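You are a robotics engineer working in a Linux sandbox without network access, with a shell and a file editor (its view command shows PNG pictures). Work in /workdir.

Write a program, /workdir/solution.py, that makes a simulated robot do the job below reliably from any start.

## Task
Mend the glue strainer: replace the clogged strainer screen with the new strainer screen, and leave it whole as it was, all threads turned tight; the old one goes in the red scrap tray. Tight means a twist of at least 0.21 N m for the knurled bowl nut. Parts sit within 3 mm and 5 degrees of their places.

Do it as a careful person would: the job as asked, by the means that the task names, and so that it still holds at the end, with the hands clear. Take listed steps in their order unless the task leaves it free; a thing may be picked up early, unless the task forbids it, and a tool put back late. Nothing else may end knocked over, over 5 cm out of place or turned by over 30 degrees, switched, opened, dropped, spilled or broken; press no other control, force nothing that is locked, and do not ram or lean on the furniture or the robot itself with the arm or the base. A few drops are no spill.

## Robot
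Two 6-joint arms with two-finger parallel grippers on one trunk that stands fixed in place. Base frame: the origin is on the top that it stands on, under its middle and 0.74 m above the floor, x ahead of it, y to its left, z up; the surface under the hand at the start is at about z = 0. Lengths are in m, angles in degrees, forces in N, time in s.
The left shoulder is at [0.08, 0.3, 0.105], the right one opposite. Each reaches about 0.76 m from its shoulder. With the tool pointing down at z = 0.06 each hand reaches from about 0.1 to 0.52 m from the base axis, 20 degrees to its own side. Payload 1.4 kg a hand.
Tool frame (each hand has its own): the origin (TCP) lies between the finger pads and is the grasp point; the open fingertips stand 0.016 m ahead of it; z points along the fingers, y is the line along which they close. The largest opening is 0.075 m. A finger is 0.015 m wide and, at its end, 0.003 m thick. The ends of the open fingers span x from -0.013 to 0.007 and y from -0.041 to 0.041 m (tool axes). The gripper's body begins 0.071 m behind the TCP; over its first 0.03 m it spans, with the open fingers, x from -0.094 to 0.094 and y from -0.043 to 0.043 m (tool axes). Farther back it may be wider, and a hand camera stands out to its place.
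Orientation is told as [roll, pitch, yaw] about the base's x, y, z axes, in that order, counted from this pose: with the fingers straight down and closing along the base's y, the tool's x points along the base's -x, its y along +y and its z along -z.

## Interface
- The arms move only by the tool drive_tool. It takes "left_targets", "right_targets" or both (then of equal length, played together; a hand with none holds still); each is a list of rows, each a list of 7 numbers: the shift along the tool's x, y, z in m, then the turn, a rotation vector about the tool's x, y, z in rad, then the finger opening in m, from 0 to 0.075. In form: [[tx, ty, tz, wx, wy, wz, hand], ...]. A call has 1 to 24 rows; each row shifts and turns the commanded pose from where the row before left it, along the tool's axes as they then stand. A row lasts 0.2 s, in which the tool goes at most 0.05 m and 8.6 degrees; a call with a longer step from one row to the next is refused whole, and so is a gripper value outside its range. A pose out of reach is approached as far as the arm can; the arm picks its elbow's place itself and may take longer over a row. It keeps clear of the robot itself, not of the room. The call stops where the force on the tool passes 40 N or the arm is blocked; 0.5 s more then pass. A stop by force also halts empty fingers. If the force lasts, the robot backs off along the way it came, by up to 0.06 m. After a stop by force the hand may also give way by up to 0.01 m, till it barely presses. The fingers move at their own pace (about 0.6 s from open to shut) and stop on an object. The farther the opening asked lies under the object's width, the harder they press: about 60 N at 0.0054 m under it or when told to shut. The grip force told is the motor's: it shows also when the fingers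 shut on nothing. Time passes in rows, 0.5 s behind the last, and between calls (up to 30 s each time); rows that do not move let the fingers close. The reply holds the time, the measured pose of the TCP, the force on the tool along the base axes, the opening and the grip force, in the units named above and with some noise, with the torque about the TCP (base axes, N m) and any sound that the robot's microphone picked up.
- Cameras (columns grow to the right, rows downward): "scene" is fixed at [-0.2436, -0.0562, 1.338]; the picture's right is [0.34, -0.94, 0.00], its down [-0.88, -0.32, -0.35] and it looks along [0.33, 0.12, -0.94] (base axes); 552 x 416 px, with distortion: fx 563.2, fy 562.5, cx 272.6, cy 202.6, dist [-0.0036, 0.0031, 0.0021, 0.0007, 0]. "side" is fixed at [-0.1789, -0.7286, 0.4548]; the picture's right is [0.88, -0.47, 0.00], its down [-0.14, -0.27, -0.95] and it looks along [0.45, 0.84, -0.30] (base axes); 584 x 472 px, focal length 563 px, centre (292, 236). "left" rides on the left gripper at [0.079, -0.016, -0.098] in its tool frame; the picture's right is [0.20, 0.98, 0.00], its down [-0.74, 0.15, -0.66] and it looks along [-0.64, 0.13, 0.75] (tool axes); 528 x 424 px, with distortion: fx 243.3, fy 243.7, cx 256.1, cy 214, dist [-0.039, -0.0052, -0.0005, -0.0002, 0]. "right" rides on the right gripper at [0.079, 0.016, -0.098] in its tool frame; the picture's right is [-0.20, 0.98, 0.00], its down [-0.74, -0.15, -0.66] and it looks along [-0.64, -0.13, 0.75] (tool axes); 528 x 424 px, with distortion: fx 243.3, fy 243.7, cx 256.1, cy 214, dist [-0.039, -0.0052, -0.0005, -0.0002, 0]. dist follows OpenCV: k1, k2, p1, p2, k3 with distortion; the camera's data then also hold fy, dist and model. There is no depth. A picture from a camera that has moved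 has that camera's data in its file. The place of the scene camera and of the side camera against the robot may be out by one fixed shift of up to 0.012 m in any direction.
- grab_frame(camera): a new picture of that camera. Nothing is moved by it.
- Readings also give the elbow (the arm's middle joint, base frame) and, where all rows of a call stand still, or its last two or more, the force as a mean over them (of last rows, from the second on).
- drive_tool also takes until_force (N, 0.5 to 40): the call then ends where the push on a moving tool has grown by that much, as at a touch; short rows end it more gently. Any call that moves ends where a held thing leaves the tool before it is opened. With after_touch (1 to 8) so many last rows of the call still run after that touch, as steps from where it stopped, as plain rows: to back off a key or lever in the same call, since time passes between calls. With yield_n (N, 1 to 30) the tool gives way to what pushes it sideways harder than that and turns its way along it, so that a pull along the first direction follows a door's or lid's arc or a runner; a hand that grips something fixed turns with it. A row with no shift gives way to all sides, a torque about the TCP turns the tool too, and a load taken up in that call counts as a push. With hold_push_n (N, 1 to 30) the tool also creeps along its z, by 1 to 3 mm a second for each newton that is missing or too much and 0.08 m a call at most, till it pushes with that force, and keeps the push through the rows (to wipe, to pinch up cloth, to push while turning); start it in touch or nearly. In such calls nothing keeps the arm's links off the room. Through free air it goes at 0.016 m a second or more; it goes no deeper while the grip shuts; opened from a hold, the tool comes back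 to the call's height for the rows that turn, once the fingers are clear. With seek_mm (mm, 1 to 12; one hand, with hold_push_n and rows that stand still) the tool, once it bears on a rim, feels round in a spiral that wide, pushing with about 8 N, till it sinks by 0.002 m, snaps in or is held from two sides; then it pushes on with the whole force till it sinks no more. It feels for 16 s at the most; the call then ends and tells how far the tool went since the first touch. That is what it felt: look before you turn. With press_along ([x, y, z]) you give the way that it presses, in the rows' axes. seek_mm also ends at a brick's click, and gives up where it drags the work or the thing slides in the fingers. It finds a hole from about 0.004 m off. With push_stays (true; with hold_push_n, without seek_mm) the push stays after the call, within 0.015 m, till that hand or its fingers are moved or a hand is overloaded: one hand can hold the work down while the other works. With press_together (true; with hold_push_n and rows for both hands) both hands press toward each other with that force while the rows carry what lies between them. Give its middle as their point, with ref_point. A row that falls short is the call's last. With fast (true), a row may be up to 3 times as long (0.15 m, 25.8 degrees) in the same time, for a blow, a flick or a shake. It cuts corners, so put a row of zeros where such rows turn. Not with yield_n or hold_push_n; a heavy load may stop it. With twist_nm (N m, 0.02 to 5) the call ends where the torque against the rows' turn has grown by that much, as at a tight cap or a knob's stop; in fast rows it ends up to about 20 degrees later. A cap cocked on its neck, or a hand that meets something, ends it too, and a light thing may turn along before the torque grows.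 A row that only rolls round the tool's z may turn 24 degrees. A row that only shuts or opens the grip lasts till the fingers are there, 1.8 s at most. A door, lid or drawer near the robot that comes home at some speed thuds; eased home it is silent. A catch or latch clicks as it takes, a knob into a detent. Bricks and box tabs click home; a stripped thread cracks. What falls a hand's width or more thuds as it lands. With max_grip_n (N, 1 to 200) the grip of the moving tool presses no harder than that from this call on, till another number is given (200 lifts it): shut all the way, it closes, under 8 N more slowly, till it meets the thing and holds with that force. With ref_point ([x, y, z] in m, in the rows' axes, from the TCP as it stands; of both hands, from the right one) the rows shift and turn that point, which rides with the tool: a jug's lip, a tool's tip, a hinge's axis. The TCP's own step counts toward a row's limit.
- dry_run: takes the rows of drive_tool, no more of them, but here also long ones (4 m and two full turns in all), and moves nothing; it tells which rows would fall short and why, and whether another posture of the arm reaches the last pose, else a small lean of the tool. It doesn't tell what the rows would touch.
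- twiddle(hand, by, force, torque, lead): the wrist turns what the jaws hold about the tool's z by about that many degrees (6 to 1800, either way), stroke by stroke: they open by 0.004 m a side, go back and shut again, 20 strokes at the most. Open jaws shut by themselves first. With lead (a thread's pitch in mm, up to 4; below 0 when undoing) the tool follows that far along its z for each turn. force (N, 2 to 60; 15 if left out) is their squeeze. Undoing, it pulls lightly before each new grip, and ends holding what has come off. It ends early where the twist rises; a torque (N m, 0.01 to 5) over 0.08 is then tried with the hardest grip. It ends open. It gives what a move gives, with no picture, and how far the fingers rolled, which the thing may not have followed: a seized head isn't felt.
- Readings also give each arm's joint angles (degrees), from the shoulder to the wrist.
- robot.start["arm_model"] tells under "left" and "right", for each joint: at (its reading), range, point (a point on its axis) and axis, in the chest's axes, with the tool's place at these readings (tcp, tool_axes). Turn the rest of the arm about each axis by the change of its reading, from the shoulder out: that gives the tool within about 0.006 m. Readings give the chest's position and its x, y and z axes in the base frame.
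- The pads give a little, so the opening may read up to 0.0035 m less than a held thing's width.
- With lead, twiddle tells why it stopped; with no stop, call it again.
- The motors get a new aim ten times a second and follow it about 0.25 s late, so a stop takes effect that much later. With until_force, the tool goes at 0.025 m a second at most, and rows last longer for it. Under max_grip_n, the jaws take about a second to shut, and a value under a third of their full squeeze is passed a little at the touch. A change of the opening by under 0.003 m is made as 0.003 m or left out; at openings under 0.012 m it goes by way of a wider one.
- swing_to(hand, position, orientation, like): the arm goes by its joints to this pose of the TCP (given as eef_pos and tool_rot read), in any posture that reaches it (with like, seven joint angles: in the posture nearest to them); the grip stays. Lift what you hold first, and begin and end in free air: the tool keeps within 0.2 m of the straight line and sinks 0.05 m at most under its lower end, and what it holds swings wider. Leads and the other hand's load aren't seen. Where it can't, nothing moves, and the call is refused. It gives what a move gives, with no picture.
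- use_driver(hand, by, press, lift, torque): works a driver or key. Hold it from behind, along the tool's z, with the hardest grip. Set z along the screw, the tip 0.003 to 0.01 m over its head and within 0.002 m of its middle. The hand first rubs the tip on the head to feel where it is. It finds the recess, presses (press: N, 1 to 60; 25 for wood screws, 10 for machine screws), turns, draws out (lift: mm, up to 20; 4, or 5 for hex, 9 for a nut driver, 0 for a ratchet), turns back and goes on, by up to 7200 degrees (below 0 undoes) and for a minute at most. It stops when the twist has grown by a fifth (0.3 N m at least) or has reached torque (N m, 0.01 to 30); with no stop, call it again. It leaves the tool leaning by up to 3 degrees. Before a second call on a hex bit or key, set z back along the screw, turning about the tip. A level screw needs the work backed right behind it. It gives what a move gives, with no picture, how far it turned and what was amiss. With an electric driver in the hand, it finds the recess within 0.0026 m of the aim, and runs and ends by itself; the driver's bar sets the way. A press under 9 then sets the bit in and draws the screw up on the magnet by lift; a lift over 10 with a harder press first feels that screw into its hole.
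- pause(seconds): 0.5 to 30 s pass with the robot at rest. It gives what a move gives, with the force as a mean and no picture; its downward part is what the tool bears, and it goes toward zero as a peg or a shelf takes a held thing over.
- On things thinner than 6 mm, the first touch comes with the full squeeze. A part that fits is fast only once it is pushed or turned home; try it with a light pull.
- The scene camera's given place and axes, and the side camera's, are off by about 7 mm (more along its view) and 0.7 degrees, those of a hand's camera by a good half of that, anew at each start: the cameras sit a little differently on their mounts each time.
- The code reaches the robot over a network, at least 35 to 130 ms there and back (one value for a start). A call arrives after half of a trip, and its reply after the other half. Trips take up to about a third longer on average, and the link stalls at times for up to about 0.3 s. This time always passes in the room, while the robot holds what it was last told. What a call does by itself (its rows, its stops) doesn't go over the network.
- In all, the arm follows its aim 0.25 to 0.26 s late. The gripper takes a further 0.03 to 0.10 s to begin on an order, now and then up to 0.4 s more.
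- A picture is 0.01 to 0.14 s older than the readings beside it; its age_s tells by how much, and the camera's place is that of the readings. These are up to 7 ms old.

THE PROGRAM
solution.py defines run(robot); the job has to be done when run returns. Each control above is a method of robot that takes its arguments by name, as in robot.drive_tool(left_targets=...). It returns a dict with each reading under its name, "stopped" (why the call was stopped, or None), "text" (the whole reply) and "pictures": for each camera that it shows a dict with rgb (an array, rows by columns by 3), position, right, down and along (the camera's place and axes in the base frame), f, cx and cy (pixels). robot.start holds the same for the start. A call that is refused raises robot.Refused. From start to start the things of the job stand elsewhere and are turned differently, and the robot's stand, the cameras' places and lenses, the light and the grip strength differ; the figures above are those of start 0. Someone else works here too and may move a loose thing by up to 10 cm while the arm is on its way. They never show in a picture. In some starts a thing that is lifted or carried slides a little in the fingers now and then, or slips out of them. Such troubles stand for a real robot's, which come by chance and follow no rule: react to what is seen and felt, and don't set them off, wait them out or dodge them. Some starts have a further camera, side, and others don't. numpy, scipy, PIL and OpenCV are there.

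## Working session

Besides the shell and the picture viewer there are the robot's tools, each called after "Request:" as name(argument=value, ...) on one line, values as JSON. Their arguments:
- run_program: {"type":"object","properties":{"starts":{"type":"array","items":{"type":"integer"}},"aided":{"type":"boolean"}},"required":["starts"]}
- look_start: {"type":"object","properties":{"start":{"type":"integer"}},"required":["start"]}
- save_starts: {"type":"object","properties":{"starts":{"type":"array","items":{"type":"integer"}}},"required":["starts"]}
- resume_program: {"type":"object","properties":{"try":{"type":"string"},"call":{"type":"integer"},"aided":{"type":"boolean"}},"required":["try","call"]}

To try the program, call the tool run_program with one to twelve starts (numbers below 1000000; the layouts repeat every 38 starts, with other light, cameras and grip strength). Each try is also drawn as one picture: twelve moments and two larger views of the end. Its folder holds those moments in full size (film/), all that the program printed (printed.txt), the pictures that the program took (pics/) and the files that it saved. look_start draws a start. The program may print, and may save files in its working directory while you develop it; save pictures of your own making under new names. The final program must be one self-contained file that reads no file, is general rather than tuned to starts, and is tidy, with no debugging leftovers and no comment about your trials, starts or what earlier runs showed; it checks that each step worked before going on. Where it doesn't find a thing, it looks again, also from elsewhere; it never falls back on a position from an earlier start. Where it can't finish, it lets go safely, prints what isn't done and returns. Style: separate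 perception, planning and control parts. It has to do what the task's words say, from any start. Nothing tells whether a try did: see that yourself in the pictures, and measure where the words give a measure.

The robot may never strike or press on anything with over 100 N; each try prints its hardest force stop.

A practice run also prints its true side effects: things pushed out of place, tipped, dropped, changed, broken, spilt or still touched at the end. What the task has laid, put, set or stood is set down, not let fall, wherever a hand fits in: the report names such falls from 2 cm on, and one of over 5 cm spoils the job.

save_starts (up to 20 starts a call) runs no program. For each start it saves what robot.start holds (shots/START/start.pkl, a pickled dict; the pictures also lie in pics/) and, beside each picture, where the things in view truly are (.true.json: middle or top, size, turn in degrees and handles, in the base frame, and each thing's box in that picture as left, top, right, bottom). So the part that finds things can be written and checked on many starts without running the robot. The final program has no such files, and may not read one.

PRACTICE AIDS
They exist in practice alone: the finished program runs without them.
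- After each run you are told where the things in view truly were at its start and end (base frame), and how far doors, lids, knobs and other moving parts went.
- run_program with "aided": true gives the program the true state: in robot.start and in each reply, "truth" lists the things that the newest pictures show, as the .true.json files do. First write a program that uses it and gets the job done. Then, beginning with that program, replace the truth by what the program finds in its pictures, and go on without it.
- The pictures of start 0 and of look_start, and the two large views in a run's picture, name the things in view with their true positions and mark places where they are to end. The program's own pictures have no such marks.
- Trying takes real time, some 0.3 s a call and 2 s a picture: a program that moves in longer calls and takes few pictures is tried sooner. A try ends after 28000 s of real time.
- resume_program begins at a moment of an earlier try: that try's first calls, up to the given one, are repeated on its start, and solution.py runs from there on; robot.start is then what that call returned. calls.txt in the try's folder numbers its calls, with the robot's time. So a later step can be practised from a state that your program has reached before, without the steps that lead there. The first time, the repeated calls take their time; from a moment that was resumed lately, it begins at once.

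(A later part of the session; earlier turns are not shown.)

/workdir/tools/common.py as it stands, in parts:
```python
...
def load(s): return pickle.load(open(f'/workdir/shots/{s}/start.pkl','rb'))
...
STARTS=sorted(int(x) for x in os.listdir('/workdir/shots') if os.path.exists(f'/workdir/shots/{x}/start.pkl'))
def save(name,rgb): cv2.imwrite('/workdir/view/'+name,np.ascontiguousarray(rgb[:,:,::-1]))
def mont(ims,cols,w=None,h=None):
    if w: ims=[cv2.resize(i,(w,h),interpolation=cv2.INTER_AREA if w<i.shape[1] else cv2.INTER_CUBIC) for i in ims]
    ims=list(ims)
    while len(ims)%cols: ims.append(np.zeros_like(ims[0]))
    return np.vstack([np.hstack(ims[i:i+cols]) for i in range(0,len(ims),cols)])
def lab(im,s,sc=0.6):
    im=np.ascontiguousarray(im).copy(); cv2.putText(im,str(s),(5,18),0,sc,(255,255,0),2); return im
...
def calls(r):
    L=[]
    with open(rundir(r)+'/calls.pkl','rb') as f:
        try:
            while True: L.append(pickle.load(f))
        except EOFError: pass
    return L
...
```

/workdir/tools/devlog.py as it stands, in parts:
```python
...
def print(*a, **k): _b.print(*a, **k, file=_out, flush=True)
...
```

```bash
cd /workdir && awk '$1>=176 && $1<=186' runs/017_start1/out.txt | cut -c1-230; echo;  awk '$1>=207 && $1<=231' runs/017_start0/out.txt | grep -v "leaflet\|tray\|collar\|nut\|retainer\|clogged" | cut -c1-230; grep -h "tight " runs/017*/out.txt | grep -v STEP | cut -c1-250; grep -h " pull " runs/017*/out.txt | cut -c1-150
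```

```text
178 336.0  21 held clogged screen step [-0.   1.   2.  -0.3  1.5  0. ] col 0.88 match 0.80
178 336.0  21 look tool [166.  150.1 204.8] lag [-2.   0.1 -3.6 -0.4] F [ 0.   0.3 -0.5] M [-0.03, -0.02, -0.01] op 0.0336 | load [171.2 147.5 182.3] tilt [ 1.2 -1.1] true [169. 148. 184.] y-90 t0
178 336.0  21 travel left 2 [ 72.9  24.7  72.3  63.5 106.2  39.6] 0.03
180 339.3  22 held clogged screen step [ 0.7 -0.2  0.2  0.2  1.  -0. ] col 0.83 match 0.62
180 339.3  22 look tool [192.3 -97.8 138.9] lag [-4.6  5.6 -4.3 -0.4] F [-0.3  1.5 -1.2] M [0.01, 0.0, -0.02] op 0.0336 | load [ 198.  -100.3  116.1] tilt [ 1.2 -0.8] true [198. -99. 118.] y-87 t1
180 339.3  22 sight scrap tray tilt 0 yaw 85 n 1521 at [ 199.4 -117.9    2.6] col 0.09 sight 0.56 match 0.07 merit 0.15
180 339.3  22 sight scrap tray tilt 0 yaw 90 n 9234 at [ 198.7 -162.5   -1.3] col 0.50 sight 0.62 match 0.93 merit 1.24
180 339.3  22 sight collar tilt 0 yaw -19 n 507 at [281.7  40.9  -0.3] col 1.00 sight 1.00 match 0.92 merit 1.92
180 339.3  22 TROUBLE what the tray is not where it was
181 341.0  22 travel left 2 [ 75.6  38.8  50.5  70.5 107.   39.4] 0.03
183 342.6  22 held clogged screen step [ 0.2 -0.1  0.   0.2  0.2 -0. ] col 0.82 match 0.64
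183 342.6  22 look tool [ 189.8 -157.8  139.1] lag [-2.9  1.5 -4.5 -0.1] F [ 0.1  3.8 -2.8] M [-0.03, 0.01, -0.03] op 0.0336 | load [ 195.8 -160.8  116.3] tilt [ 0.2 -0.3] true [ 196. -159.  118.] y-89 t3
183 342.6  22 sight scrap tray tilt 0 yaw 89 n 1521 at [ 200.5 -163.2   -3.9] col 0.61 sight 0.54 match 1.00 merit 1.35
185 346.8  22 down tool [ 195.  -161.2   56. ] lag [-3.3  1.1  1.6 -0.5] F [-0.1 -1.8  3.3] M [0.11, 0.05, -0.02] op 0.0336 | load [ 201.2 -164.5   33.3] tilt [-0.2  0.5] true [ 198. -163.   36.] y-90 t2

207 379.7  23 travel right 4 [80.3 41.8 57.2 46.3 89.2  0. ] 0.03
209 382.6  23 look tool [157.6 237.8 104.6] lag [ 8.1 -2.3  1.4 -0.1] F [-0.9 -1.6 -0.8] M [0.01, -0.04, -0.01] op 0.055
209 382.6  23 sight new screen tilt 0 yaw 84 n 507 at [149.7 245.2   2.4] col 0.70 sight 0.94 match 0.92 merit 1.59
209 382.6  23 sight bowl tilt 0 yaw 28 n 502 at [265.8 292.5   2.5] col 0.65 sight 0.85 match 0.69 merit 1.29
211 384.1  23 look tool [149.5 239.9  89.6] lag [ 8.5 -1.3 -0.5 -0.6] F [1.4 7.7 2.9] M [-0.12, 0.04, -0.01] op 0.055
211 384.1  23 sight new screen tilt 0 yaw 88 n 507 at [149.3 245.1   3. ] col 0.70 sight 0.94 match 0.90 merit 1.57
211 384.1  23 sight bowl tilt 0 yaw 28 n 506 at [266.5 294.2   2.6] col 0.69 sight 0.87 match 0.71 merit 1.35
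212 386.2  23 TROUBLE what the right arm was held up: right hand out of reach, approached as far as the arm can
214 387.8  23 sight new screen tilt 0 yaw 88 n 464 at [ 97.3 221.9  -0. ] col 0.00 sight 0.68 match 0.33 merit 0.27
214 387.8  24 sight bowl tilt 0 yaw 28 n 1315 at [238.5 366.2   0. ] col 0.50 sight 0.09 match 0.00 merit 0.50
214 387.8  24 grip part new screen side left room 0.0066 play 0.01 tilt 0.0 pitch 5.0 heading 30.0
214 387.8  25 travel right 4 [-58.9 -14.1 104.5  70.   90.9   0.6] 0.03
217 400.0  25 travel left 2 [ 25.9 -33.3 131.2  78.   92.   24.4] 0.03
219 403.6  25 look tool [149.8 242.9 109.6] lag [ 1.4 -2.2  0.6  0.1] F [0.3 0.4 1.3] M [-0.03, 0.0, -0.03] op 0.0552
219 403.6  25 sight new screen tilt 0 yaw -2 n 403 at [148.7 245.4   0.8] col 0.70 sight 0.59 match 0.93 merit 1.41
219 403.6  25 sight bowl tilt 0 yaw 28 n 301 at [266.8 294.7  -0.6] col 0.93 sight 0.53 match 0.84 merit 1.54
221 405.1  25 look tool [145.9 246.2  92.9] lag [-0.5 -1.4  0.7  0.2] F [-0.2 -0.8 -0.1] M [-0.01, 0.02, 0.01] op 0.0552
221 405.1  25 sight new screen tilt 0 yaw -2 n 356 at [152.2 245.8  -7.1] col 0.70 sight 0.52 match 0.72 merit 1.22
221 405.1  25 sight bowl tilt 0 yaw 28 n 323 at [268.  296.2  -0.8] col 0.94 sight 0.39 match 0.88 merit 1.48
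221 405.1  25 TROUBLE what the new screen has been moved
223 406.6  25 sight new screen tilt 0 yaw -2 n 36 at [150.3 246.4   0. ] col 0.70 sight 0.12 match 0.88 merit 1.00
223 406.6  25 sight new screen tilt 0 yaw -2 n 730 at [148.  252.8   0. ] col 0.39 sight 0.10 match 0.29 merit 0.48
223 406.6  26 sight bowl tilt 0 yaw 28 n 385 at [376.  227.4  -0. ] col 0.69 sight 0.57 match 0.45 merit 1.03
223 406.6  26 grip part new screen side right room 0.0076 play 0.01 tilt 0.0 pitch 35.0 heading 0.0
223 406.6  26 travel left 2 [-59.5 -14.3 104.3  70.1  90.7   0.4] 0.03
225 412.0  26 travel right 3 [80.1 41.6 59.1 44.5 89.2  0. ] 0.03
228 421.8  26 look tool [151.3 237.9  95.6] lag [ 0.1 -1.7 -0.4 -0.3] F [-0.7 -1.4 -0.7] M [-0.02, 0.04, 0.0] op 0.055
228 421.8  26 sight new screen tilt 0 yaw 80 n 507 at [151.3 250.   -0.1] col 0.70 sight 0.95 match 0.92 merit 1.60
228 421.8  27 sight bowl tilt 0 yaw 28 n 466 at [266.9 293.3   1.8] col 0.65 sight 0.82 match 0.65 merit 1.24
230 423.1  27 look tool [151.  245.3  90.7] lag [ 0.8 -0.2  1.3 -0.2] F [-0.8 -2.4 -1.3] M [-0.02, 0.01, 0.0] op 0.055
230 423.1  27 sight new screen tilt 0 yaw 80 n 507 at [149.9 247.4  -1.7] col 0.70 sight 1.00 match 0.77 merit 1.47
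230 423.1  27 sight bowl tilt 0 yaw 28 n 499 at [266.3 293.7   1.9] col 0.69 sight 0.85 match 0.76 merit 1.39
385 700.5  37 tight tool [169.3 150.5 152.9] lag [-0.3 -0.2 -0.   3.5] F [-2.4 -0.5 -0.2] M [0.12, -0.15, 0.41] op 0.0304 | load [170.  148.4 142.2] tilt [-0.3  0.4] true [170. 150. 142.] y-12 t0
368 706.1  34 tight tool [168.9 151.3 153.2] lag [-0.2 -0.1 -0.1  3.9] F [-2.9  0.  -0.5] M [-0.18, -0.41, 0.47] op 0.0308 | load [168.  149.5 142.1] tilt [0.6 0.3] true [170. 150. 142.] y70 t0
358 689.5  36 tight tool [166.4 -50.1 152.6] lag [-0.4  0.2 -0.1  3.6] F [-1.1 -3.5  0.4] M [0.12, 0.04, 0.54] op 0.031 | load [168.3 -49.8 141.8] tilt [-0.1  0.5] true [170. -50. 142.] y26 t0
377 685.1  32 tight tool [170.4 153.1 153.3] lag [ 0.  -0.1  0.   3.6] F [-2.3 -0.4  0.5] M [0.1, -0.01, 0.44] op 0.0304 | load [168.4 150.  141.9] tilt [0.4 0.6] true [170. 150. 142.] y60 t0
386 720.6  43 tight tool [141.9 107.2 152.7] lag [-0.4 -0.4 -0.1  3.9] F [-0.1 -0.9  0.3] M [0.08, 0.0, 0.41] op 0.0307 | load [143.  105.7 141.6] tilt [ 0.2 -0.1] true [170. 150. 142.] y42 t0
 97 216.8   8 pull rise 0.0002 tool [168.2 152.  161.6] lag [-0.1  1.1 -9.9 -0.5] F [-1.1  0.3 -8.9] M [-0.22, -0.02, -0.01] op 0.0304 | load [169.1 1
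104 231.5   8 pull rise 0.0066 tool [167.  152.1 168.2] lag [-1.2  1.3 -3.3 -0. ] F [ 0.3  0.3 -1. ] M [-0.03, -0.01, -0.04] op 0.0303 | load [167.9 1
 97 212.0  10 pull rise 0.0005 tool [168.1 150.7 160.8] lag [ -1.5   0.7 -11.9  -0.7] F [ -1.5   2.6 -11.5] M [-0.12, -0.27, -0.04] op 0.0308 | load [
104 225.4  10 pull rise 0.0081 tool [167.5 150.6 169. ] lag [-2.   0.6 -4.1 -0.4] F [-0.9  1.7 -1.1] M [-0.04, 0.02, -0.03] op 0.0304 | load [169.2 14
305 512.6  36 pull rise 0.0007 tool [170.1 151.8 161.3] lag [ -1.3   1.7 -11.7  -0.5] F [ -1.9  -0.1 -12.6] M [-0.19, -0.22, 0.02] op 0.0304 | load [1
 96 221.5   8 pull rise 0.0005 tool [167.6 151.7 161.5] lag [  1.4   2.5 -11.8  -0.1] F [ -0.1   0.3 -10.2] M [-0.15, -0.04, -0.06] op 0.0304 | load [
103 236.2   8 pull rise 0.0072 tool [167.3 151.2 168. ] lag [ 1.1  2.  -5.2  0.1] F [-0.6  0.3 -1.9] M [-0.04, -0.03, -0.03] op 0.0303 | load [167.7 1
300 526.4  33 pull rise 0.0006 tool [169.3 151.7 159.2] lag [  0.2   1.6 -11.7   0.5] F [ -0.7   1.8 -10.4] M [-0.25, -0.21, 0.01] op 0.0304 | load [1
 89 209.3   8 pull rise 0.0004 tool [168.6 -50.5 160.4] lag [-0.4  2.3 -9.4 -0.5] F [ 0.2 -1.3 -7. ] M [0.13, 0.03, 0.0] op 0.0304 | load [169.1 -49.2
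 96 224.8   8 pull rise 0.0077 tool [168.  -52.3 168.7] lag [-1.   0.3 -1.4 -0.4] F [-0.2  0.  -1.4] M [0.07, 0.03, -0.03] op 0.0308 | load [168.5 -50
294 516.6  35 pull rise 0.0006 tool [165.9 -50.5 158.6] lag [-1.1 -2.3 -7.9  0.1] F [-1.1 -3.6 -8.4] M [0.53, -0.07, -0.04] op 0.0304 | load [169.2 -5
100 214.4   8 pull rise 0.0003 tool [167.5 152.  161.5] lag [ -1.   -0.2 -10.1  -0.4] F [ 0.9  1.5 -9.4] M [-0.19, 0.07, -0.08] op 0.0304 | load [168.
107 227.9   8 pull rise 0.0074 tool [167.1 152.7 168.9] lag [-1.5  0.4 -2.7 -0.3] F [ 0.5  0.9 -1.7] M [-0.03, -0.03, 0.0] op 0.031 | load [168.3 151.
301 506.7  32 pull rise 0.0007 tool [169.6 153.4 159.7] lag [ -2.2   0.2 -10.5  -0.1] F [-1.2  0.7 -9.5] M [-0.23, -0.34, 0.0] op 0.031 | load [169.  
 95 217.0  11 pull rise 0.0002 tool [144.3 106.7 160.8] lag [  3.3  -1.1 -10.5  -0.2] F [  0.5   0.6 -10. ] M [-0.17, -0.43, -0.02] op 0.0302 | load [
102 231.4  11 pull rise 0.008 tool [142.5 108.4 168.6] lag [ 1.8  1.1 -2.9 -0. ] F [ 0.1 -0.1 -0.9] M [-0.02, -0.01, 0.02] op 0.0304 | load [144.3 105
317 545.0  42 pull rise 0.0002 tool [144.  107.9 161.6] lag [  0.    1.8 -10.9   0.2] F [ -2.4   1.4 -10.3] M [-0.39, -0.61, 0.04] op 0.0304 | load [1
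```

```bash
cd /workdir && head -40 runs/017_start9/out.txt | cut -c1-200; python - <<'E'
import sys; sys.path.insert(0,'/workdir/tools')
from common import *
L=calls('017_start9')
ims=[lab(L[0][2]['pictures']['scene']['rgb'],'start')]
for n,e in enumerate(L[:12]):
    if e[0]=='grab_frame': ims.append(lab(e[2]['pictures'][e[1]['camera']]['rgb'],n))
save('m.png',mont(ims[:2],2,828,624))
E
```

```text
  0   0.0   1 sight leaflet tilt 0 yaw -2 n 119144 at [261.3 272.8  -0. ] col 0.73 sight 1.00 match 0.53 merit 1.25
  0   0.0   1 sight leaflet tilt 0 yaw -2 n 1521 at [256.7 268.9   0. ] col 0.93 sight 1.00 match 0.45 merit 1.38
  0   0.0   2 sight strainer tilt 0 yaw 0 n 35784 at [164.5 142.6  -0. ] col 0.79 sight 1.00 match 0.67 merit 1.46
  0   0.0   2 sight strainer tilt 0 yaw 0 n 1521 at [164.5 142.6  -0. ] col 0.78 sight 1.00 match 0.67 merit 1.46
  0   0.0   2 travel left 2 [-60.  -14.4 104.5  70.   90.   -0. ] 0.03
  1   4.6   2 travel right 2 [-60.  -14.4 104.5  70.   90.   -0. ] 0.03
  4   8.2   2 sight leaflet tilt 0 yaw -2 n 119144 at [258.6 271.2  -0.1] col 0.89 sight 1.00 match 0.47 merit 1.37
  4   8.2   2 sight leaflet tilt 0 yaw -2 n 1521 at [261.  272.9  -0.1] col 0.80 sight 1.00 match 0.45 merit 1.25
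  4   8.2   3 sight strainer tilt 0 yaw -12 n 35616 at [153.8  45.7   0. ] col 0.33 sight 1.00 match 0.24 merit 0.57
  4   8.2   3 sight strainer tilt 0 yaw 15 n 35616 at [145.3 106.2  -0.1] col 0.30 sight 1.00 match 0.52 merit 0.82
  4   8.2   4 sight strainer tilt 0 yaw 19 n 1521 at [159.1 111.1  -0.1] col 0.32 sight 1.00 match 0.43 merit 0.75
  4   8.2   4 sight strainer tilt 0 yaw -4 n 10290 at [174.6 149.2   0.2] col 0.36 sight 1.00 match 0.65 merit 1.01
  4   8.2   5 sight scrap tray tilt 0 yaw 108 n 60462 at [157.5 -66.2   0. ] col 0.63 sight 1.00 match 0.46 merit 1.09
  4   8.2   5 sight scrap tray tilt 0 yaw 108 n 1521 at [157.4 -66.2   0.1] col 0.62 sight 1.00 match 0.44 merit 1.06
  4   8.2   5 sight scrap tray tilt 0 yaw -162 n 13266 at [149.  -58.3  -0. ] col 0.79 sight 1.00 match 0.25 merit 1.04
  4   8.2   6 sight new screen tilt 0 yaw -1 n 10270 at [ 68.7 122.7  -0.1] col 0.69 sight 0.79 match 0.82 merit 1.41
  4   8.2   6 sight new screen tilt 0 yaw -2 n 507 at [ 68.5 122.6  -0. ] col 0.69 sight 0.78 match 0.80 merit 1.39
  4   8.2   6 travel right 2 [-60.  -14.4 104.5  70.   90.   -0. ] 0.03
  5  13.6   6 viewpoints n 19
  5  13.6   6 travel left 2 [ 17.5 -33.  115.9  78.2  61.8 -54.2] 0.03
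 15  23.7   7 strainer sight 0.91 match 0.17 tip [ 52.8 -39.    9.2]
 15  23.7   7 viewpoints n 11
 15  23.7   7 travel left 2 [106.9 -33.  111.5  85.3 118.5  58.7] 0.03
 17  28.7   7 strainer sight 0.84 match 0.86 tip [20.1 35.9  2.7]
 17  28.7   7 viewpoints n 12
 17  28.7   7 travel left 2 [ 62.7 -29.1 105.3  81.7  84.9   1.7] 0.03
 19  32.0   8 strainer sight 1.00 match 0.89 tip [32.1 14.2 10. ]
 19  32.0   8 viewpoints n 16
 19  32.0   8 travel left 2 [ 80.5 -38.3 109.2  80.6 103.6  31.2] 0.03
 21  34.2   8 strainer sight 0.87 match 0.89 tip [18.   9.   5.4]
 21  34.2   8 viewpoints n 20
 21  34.2   8 travel left 2 [ 31.9 -35.4 116.4  75.9  76.8 -16.3] 0.03
 23  37.2   9 strainer sight 0.80 match 0.91 tip [38.9 15.   6.7]
 23  37.2   9 viewpoints n 16
 23  37.2   9 travel left 2 [ 39.8 -22.2 105.7  83.8  73.7 -33.8] 0.03
 25  39.6   9 strainer sight 0.87 match 0.92 tip [23.3  8.5  0.4]
 25  39.6  10 viewpoints n 19
 25  39.6  10 travel left 2 [ 30.2 -39.9 116.4  82.3  65.6 -36.2] 0.03
 27  41.7  10 strainer sight 0.81 match 0.89 tip [15.7  9.5  2.3]
 27  41.7  10 STEP part nut aside
```

View /workdir/view/m.png

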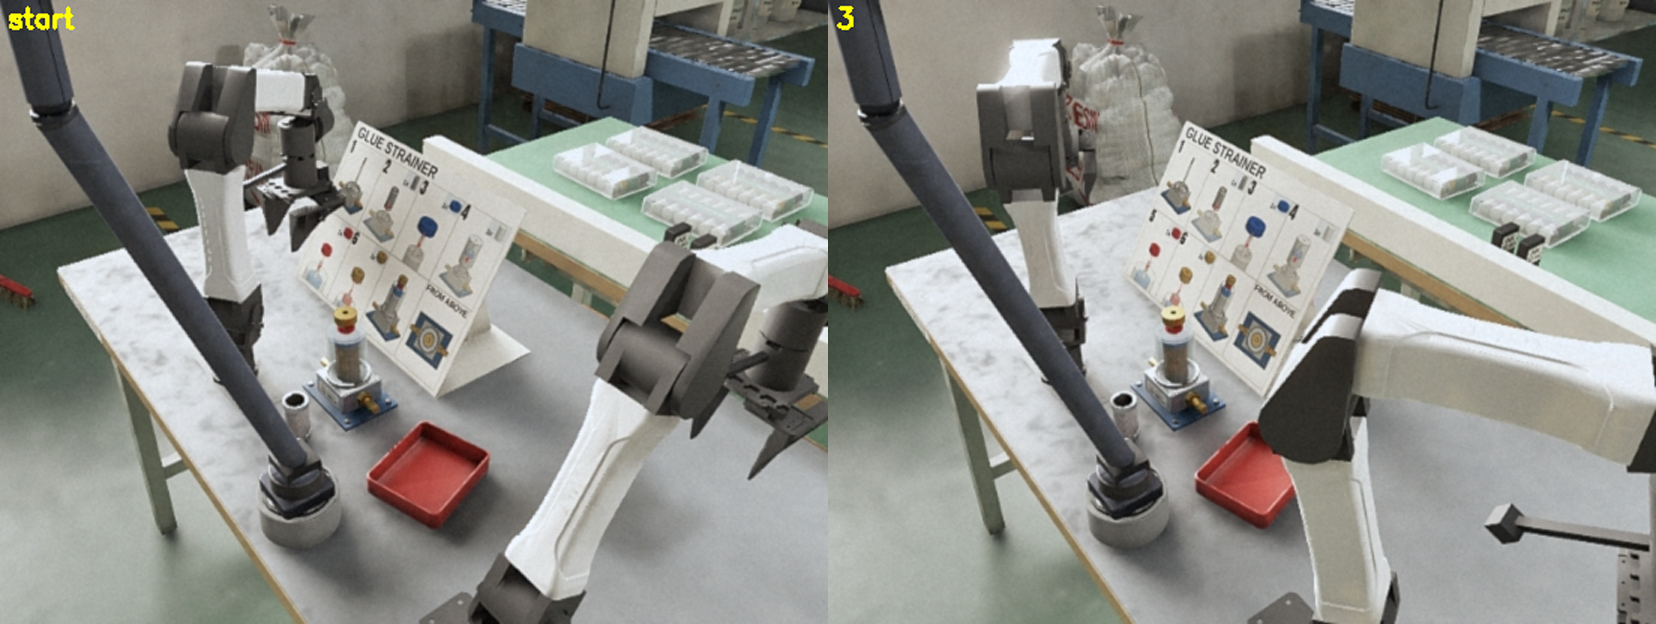

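```bash
cd /workdir && head -20 runs/017_start1/out.txt | cut -c1-200; python - <<'E'
import sys; sys.path.insert(0,'/workdir/tools')
from common import *
ims=[]
for s in (1,7,10,20):
    L=calls('017_start%d'%s)
    ims.append(lab(L[0][2]['pictures']['scene']['rgb'],'start %d'%s))
    for n,e in enumerate(L[:12]):
        if e[0]=='grab_frame' and e[1]['camera']=='scene': ims.append(lab(e[2]['pictures'][e[1]['camera']]['rgb'],n)); break
save('m.png',mont(ims,4,440,330))
for s in STARTS[:40]:
    S=load(s); print(s,[ (k,np.round(p['position'],2).tolist()) for k,p in S['pictures'].items() if k in('scene','side')])
E
```

```text
  0   0.0   1 sight leaflet tilt 0 yaw 6 n 121500 at [348.2 134.6  -0. ] col 1.11 sight 1.00 match 0.60 merit 1.71
  0   0.0   1 sight leaflet tilt 0 yaw 6 n 1521 at [348.4 134.9  -0.1] col 1.12 sight 1.00 match 0.57 merit 1.69
  0   0.0   2 sight strainer tilt 0 yaw 0 n 42021 at [169.6 148.5   0.1] col 0.74 sight 1.00 match 0.75 merit 1.49
  0   0.0   2 sight strainer tilt 0 yaw 0 n 1521 at [169.6 148.6   0.1] col 0.74 sight 1.00 match 0.75 merit 1.49
  0   0.0   2 travel left 2 [-60.  -14.4 104.4  70.   90.   -0. ] 0.03
  1   4.6   2 travel right 2 [-60.  -14.4 104.4  70.   90.   -0. ] 0.03
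  4   8.2   2 sight leaflet tilt 0 yaw 6 n 121500 at [349.  135.3  -0.3] col 0.86 sight 1.00 match 0.61 merit 1.47
  4   8.2   2 sight leaflet tilt 0 yaw 7 n 1521 at [347.5 133.7  -0.3] col 0.88 sight 1.00 match 0.55 merit 1.43
  4   8.2   3 sight strainer tilt 0 yaw -0 n 41930 at [169.7 148.4   0.2] col 0.64 sight 1.00 match 0.75 merit 1.39
  4   8.2   3 sight strainer tilt 0 yaw 0 n 1521 at [169.7 148.4   0.1] col 0.64 sight 1.00 match 0.77 merit 1.40
  4   8.2   4 sight scrap tray tilt 0 yaw 0 n 74232 at [ 193.7 -151.4   -0. ] col 0.45 sight 1.00 match 0.21 merit 0.66
  4   8.2   5 sight scrap tray tilt 0 yaw 91 n 66150 at [ 202.6 -105.5   -0. ] col 0.63 sight 1.00 match 0.38 merit 1.01
  4   8.2   5 sight scrap tray tilt 0 yaw 91 n 1521 at [ 202.6 -106.1    0.1] col 0.63 sight 1.00 match 0.40 merit 1.03
  4   8.2   5 sight scrap tray tilt 0 yaw 91 n 16506 at [ 202.7 -105.8    0. ] col 0.63 sight 1.00 match 0.42 merit 1.05
  4   8.2   6 sight new screen tilt 0 yaw -0 n 13961 at [227.3 270.6  -0.1] col 0.45 sight 0.41 match 0.90 merit 1.02
  4   8.2   7 sight new screen tilt 0 yaw 7 n 14429 at [234.3 268.8  -0.3] col 0.70 sight 1.00 match 0.92 merit 1.62
  4   8.2   7 sight new screen tilt 0 yaw 1 n 507 at [234.3 268.5  -0.3] col 0.70 sight 1.00 match 0.92 merit 1.62
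  4   8.2   7 travel right 2 [-60.  -14.4 104.4  70.   90.   -0. ] 0.03
  5  14.5   7 viewpoints n 7
  5  14.5   7 travel left 2 [ 13.  -38.6 117.   78.7  74.6 -32.1] 0.03
0 [('scene', [-0.24, -0.06, 1.34]), ('side', [-0.18, -0.73, 0.45])]
1 [('scene', [-0.31, -0.56, 0.61]), ('side', [0.31, -0.8, 0.38])]
2 [('scene', [-0.26, 0.42, 1.38]), ('side', [-0.4, -0.68, 0.49])]
3 [('scene', [-0.01, -0.18, 1.06]), ('side', [-0.17, -1.49, 0.78])]
4 [('scene', [-0.06, -0.1, 1.07]), ('side', [-0.39, -0.63, 0.42])]
5 [('scene', [-0.14, -0.16, 1.0]), ('side', [-0.81, 0.63, 0.58])]
6 [('scene', [-0.34, 0.38, 0.8]), ('side', [0.43, -0.87, 0.5])]
7 [('scene', [-0.23, -0.23, 1.34]), ('side', [-0.48, 0.6, 0.39])]
9 [('scene', [-0.27, -0.57, 0.74]), ('side', [-0.76, -1.26, 0.69])]
10 [('scene', [-0.05, -0.12, 1.04]), ('side', [-0.28, -0.71, 0.38])]
11 [('scene', [-0.16, 0.06, 0.99]), ('side', [-0.02, 1.14, 0.53])]
12 [('scene', [-0.21, 0.34, 1.32]), ('side', [-0.29, 1.01, 0.69])]
13 [('scene', [0.12, -0.17, 1.07]), ('side', [-0.48, -0.98, 0.46])]
14 [('scene', [-0.03, 0.02, 1.03]), ('side', [-0.61, -1.27, 0.75])]
15 [('scene', [-0.1, -0.05, 1.08]), ('side', [-0.59, 0.52, 0.46])]
16 [('scene', [-0.15, -0.1, 1.05]), ('side', [-0.41, -0.62, 0.48])]
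17 [('scene', [-0.22, 0.17, 1.37]), ('side', [-0.47, -0.96, 0.66])]
18 [('scene', [-0.14, 0.16, 1.06]), ('side', [-0.73, 0.86, 0.59])]
19 [('scene', [-0.46, -0.33, 0.76]), ('side', [0.36, -0.8, 0.37])]
20 [('scene', [-0.36, -0.12, 1.36]), ('side', [-0.53, 0.49, 0.46])]
21 [('scene', [-0.15, 0.11, 1.15]), ('side', [-0.7, 1.11, 0.48])]
22 [('scene', [-0.15, -0.19, 1.05]), ('side', [-0.52, 0.59, 0.46])]
23 [('scene', [-0.26, -0.4, 0.94]), ('side', [-0.85, -0.77, 0.43])]
24 [('scene', [-0.11, 0.05, 1.03]), ('side', [-0.26, 0.68, 0.5])]
25 [('scene', [-0.08, -0.1, 1.03]), ('side', [-0.66, -1.31, 0.51])]
26 [('scene', [-0.14, 0.15, 0.99]), ('side', [-0.25, -0.67, 0.5])]
27 [('scene', [-0.26, -0.19, 1.08]), ('side', [-0.31, -0.83, 0.55])]
28 [('scene', [-0.12, 0.13, 0.98]), ('side', [-0.29, -0.62, 0.37])]
29 [('scene', [-0.21, -0.16, 1.01]), ('side', [-0.33, -0.73, 0.36])]
30 [('scene', [-0.04, -0.12, 1.02]), ('side', [-0.49, 0.45, 0.47])]
31 [('scene', [0.25, -0.15, 1.09]), ('side', [-0.37, -0.7, 0.45])]
32 [('scene', [-0.25, -0.12, 1.32]), ('side', [0.4, 0.72, 0.55])]
33 [('scene', [-0.1, 0.03, 1.02]), ('side', [-0.34, 0.68, 0.35])]
34 [('scene', [-0.11, -0.0, 1.05]), ('side', [-0.48, 0.46, 0.51])]
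35 [('scene', [-0.08, -0.07, 1.03]), ('side', [-0.51, -0.88, 0.71])]
36 [('scene', [-0.06, -0.02, 1.03]), ('side', [-0.7, -0.67, 0.67])]
37 [('scene', [-0.13, 0.17, 1.05]), ('side', [-0.43, -0.65, 0.47])]
```

View /workdir/view/m.png

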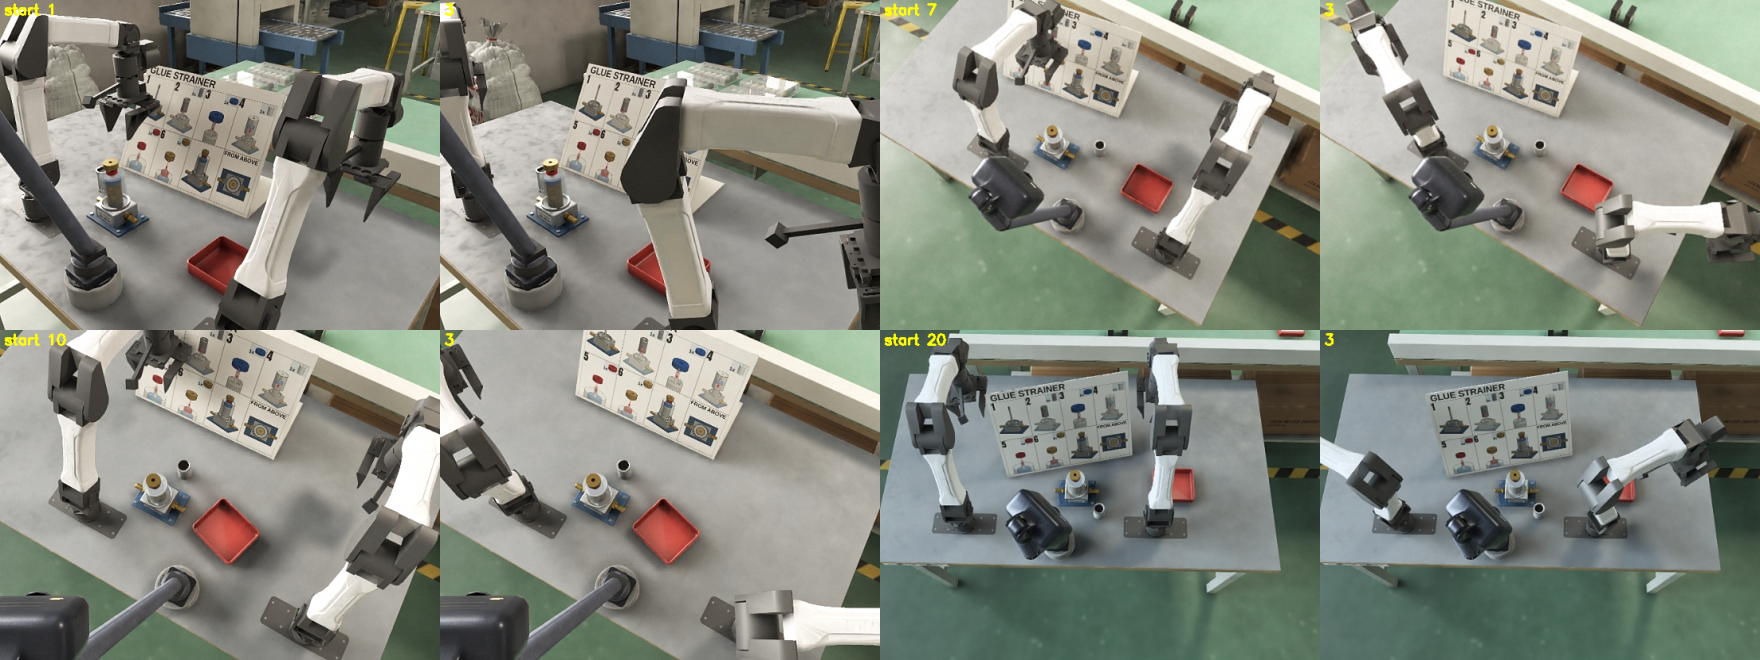

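```bash
cd /workdir && cat tools/fake.py /tmp/f2.py tools/replay.py; cat /tmp/c1.py; cat /tmp/t1.py; cat tools/vis.py; ls shots | tr '\n' ' '; df -h /workdir | tail -1
```

```text
import sys; sys.path.insert(0,'/workdir/tools')
from common import *
from scipy.spatial.transform import Rotation
class Fake:
    class Refused(Exception): pass
    def __init__(s,n,g):
        s.g=g; s.start=load(n); s.start['truth']=list(truth(n).values()); s.r=dict(s.start); s.rows=0; s.calls=0
        s.c={h:g['Chain'](s.start,h) for h in('left','right')}; s.q={h:s.c[h].zero.copy() for h in s.c}; s.T={h:s.c[h].forward(s.q[h]) for h in s.c}
    def drive_tool(s,left_targets=None,right_targets=None,**k):
        g=s.g; s.r=dict(s.r); s.calls+=1
        for h,rows in(('left',left_targets),('right',right_targets)):
            for r in rows or []:
                assert np.linalg.norm(r[:3])<=.05 and (np.linalg.norm(r[3:6])<=.15), r
                s.T[h]=s.T[h]@g['pose'](r[:3],g['turn'](r[3:6])); s.q[h]=s.c[h].solve(s.T[h],s.q[h]); s.r[h+'_opening']=r[6]; s.rows+=1
            s.r[h+'_eef_pos']=s.T[h][:3,3]; s.r[h+'_tool_rot']=Rotation.from_matrix(s.T[h][:3,:3]@g['FINGERS_DOWN']).as_euler('xyz',degrees=True); s.r[h+'_joint angles']=np.insert(np.degrees(s.q[h]),2,0)
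        return s.r
    def grab_frame(s,camera): return {'pictures':{}}
if __name__=='__main__':
    import time; os.chdir('/tmp'); 
    for n in map(int,sys.argv[1:]):
        g=src('solution.py'); t=time.time(); f=Fake(n,g); g['run'](f); print(n,time.time()-t,f.rows,f.calls,open('out.txt').read().count('no route'))
import sys; sys.path.insert(0,'/workdir/tools')
from vis import *
g=src('00','10','20','21','22','23','30','40','50'); g['LOG']=lambda *a,**k:None; globals().update(g)
np.set_printoptions(precision=1,suppress=True,linewidth=200)
class R:
    def __init__(s,st): s.start=st
E=[]
for s in STARTS:
    st=load(s); T=truth(s); job=Job(R(st)); sc=job.scene; robot=job.robot_solids()
    v=job.cameras.fixed('scene',st['pictures']['scene'])
    sc.search(v,STRAINER,robot); sc.track(v,STRAINER,robot); F=sc.frames[STRAINER]
    t=T['clogged strainer screen'] if 'clogged strainer screen' in T else T['knurled bowl nut']
    fit=fit_outline(v,lambda eye: strainer_outline(eye,sc.stack),F,[.005,.005,.0005,.005,.005,.05],(2,2,2),robot)
    b=np.array(t['centre'][:2]); base=np.array([.08,.3*np.sign(b[1])]); r=b-base
    e=place_of(F)[:2]-b; e2=place_of(fit.frame)[:2]-b
    print(s,b,t['yaw'],e*1e3,'%.1f'%(yaw_of(F)/DEG),'|',e2*1e3,'%.1f'%(yaw_of(fit.frame)/DEG),'%.2f'%fit.matched,'cam',turn_vector(job.cameras.errors['scene'][:3,:3])/DEG)
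    E.append([*e*1e3,yaw_of(F)/DEG,*e2*1e3,yaw_of(fit.frame)/DEG])
print(np.mean(E,0),np.std(E,0))
"""Offline replay of a logged run with the solution it ran with (or the current src); collects hook data."""
import sys,os; sys.path.insert(0,'/workdir/tools')
from common import *
class Done(BaseException): pass
class Robot:
    class Refused(Exception): pass
    def __init__(s,L,upto): s.L=L; s.start=L[0][2]; s.n=0; s.upto=upto
    def __getattr__(s,name):
        def call(**kw):
            s.n+=1
            if s.n>=len(s.L) or s.n>s.upto: raise Done()
            e=s.L[s.n]; assert e[0]==name,(s.n,e[0],name)
            if isinstance(e[2],str): raise s.Refused(e[2])
            return e[2]
        return call
def replay(run,hook=None,upto=10**9,code=None):
    d=rundir(run); L=calls(run); os.makedirs('/tmp/rp',exist_ok=True); os.chdir('/tmp/rp')
    import re
    text=re.sub(r'^REPLAY=.*\n','',open(code or d+'/solution.py').read(),flags=re.M)
    g={'__name__':'sol'}; import types; m=types.ModuleType('sol'); sys.modules['sol']=m; g=m.__dict__
    exec(compile(text,'solution.py','exec'),g)
    if hook: g['_HOOK'][0]=lambda tag,k: hook(g,g['_R'][0].n,tag,k)
    try: g['run'](Robot(L,upto))
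    except Done: pass
    os.chdir('/workdir'); return g
# collect pictures with the true poses of standing parts from logged runs
import sys; sys.path.insert(0,'/workdir/tools')
from replay import *
import copy,pickle
D=[]
for run in sys.argv[1:]:
    def hook(g,n,tag,k):
        if tag=='look':
            arm,v,job=k['arm'],k['view'],k['job']; tr=g['_R'][0].truth
            e=L[n]; 
            if e[0]!='grab_frame': return
            D.append(dict(run=run,n=n,pic=e[2]['pictures'][arm.side],open=v.open.copy(),frame=v.frame.copy(),mount=arm.model.true_mount(),side=arm.side,opening=arm.opening(),
               truth={t['name']:t for t in e[2].get('truth',[])},load=arm.load.name if arm.load else None,in_hand=arm.in_hand,tool=arm.tool(),frames={t.name:f for t,f in job.scene.frames.items()},stack=[p.name for p in job.scene.stack]))
    L=calls(run); replay(run,hook)
pickle.dump(D,open('/tmp/looks.pkl','wb')); print(len(D))
import sys; sys.path.insert(0,'/workdir/tools')
from common import *
g=src('00','10','20','21','22','23','30'); g['LOG']=lambda *a,**k:0; globals().update({k:v for k,v in g.items() if k[0]!='_'})
D=pickle.load(open('/tmp/looks.pkl','rb')); st,ns=strainer_parts(); P={p.name:p for p in st+[ns]}
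N={'nut': 'knurled bowl nut', 'collar': 'red sealing collar', 'bowl': 'clear strainer bowl', 'retainer': 'blue screen retainer','clogged screen': 'clogged strainer screen', 'new screen': 'new strainer screen'}
np.set_printoptions(precision=1,suppress=True,linewidth=200)
import collections,time
R=collections.defaultdict(list); t=time.time()
for d in D:
    if not d['load'] or N[d['load']] not in d['truth']: continue
    p=P[d['load']]; v=View(d['pic']); v.frame=d['mount']
    for c in finger_corners(d['side'],d['opening']): v.leave_out(c[[2,3,4,5,6]]); v.leave_out(c[[0,1,2,6]])
    tr=d['truth'][N[p.name]]
    if tr['tilt']>90: continue
    v.frame=d['frame']; v.map('red'); v.frame=d['mount']
    s=sight_in_hand(v,p,d['in_hand'],GRIP_POINT)
    e=lambda F:(carry(d['tool']@F,np.array([[0,0,p.height/2]]))[0]-tr['centre'])*1e3
    h=turn([0,0,-yaw_of(d['tool'])-np.pi])
    tl=lambda F:np.degrees(np.arccos((d['tool']@F)[2,2]))-tr['tilt']
    R[p.name].append(np.r_[h@e(d['in_hand']),tl(d['in_hand']),h@e(s.frame),tl(s.frame),10*s.matched,10*s.colour])
    if np.linalg.norm(e(s.frame)-e(d['in_hand']))>2 or s.matched<.6: print(d['run'],d['n'],p.name,R[p.name][-1])
for k,v in R.items(): v=np.array(v); print('%-15s'%k,len(v),'mean',v.mean(0),'sd',v.std(0),'min',v.min(0)[-2:])
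print(time.time()-t)
import sys; sys.path.insert(0,'/workdir/tools')
from common import *
def draw(view,outlines,sc=2,box=None,im=None):
    if im is None: im=cv2.resize(np.clip(view.rgb,0,255).astype(np.uint8),None,fx=sc,fy=sc,interpolation=cv2.INTER_CUBIC)
    for o in outlines:
        px=view.pixels(o.points); ok=(o.weight[:,0]>0)&(view.at(view.open,px)>0)
        for u in px[ok]: cv2.circle(im,tuple(((u+.5)*sc-.5).round().astype(int).tolist()),1 if sc>2 else 0,(0,255,0),-1)
    if box is not None:
        x0,y0,w,h=[int(b*sc) for b in box]; im=cv2.copyMakeBorder(im,900,900,900,900,0)[y0+900:y0+900+h,x0+900:x0+900+w]
    return im
0 1 10 11 12 13 14 15 16 17 18 19 2 20 21 22 23 24 25 26 27 28 29 3 30 31 32 33 34 35 36 37 4 5 6 7 9 /dev/vda        252G  4.3G   77G   6% /
```

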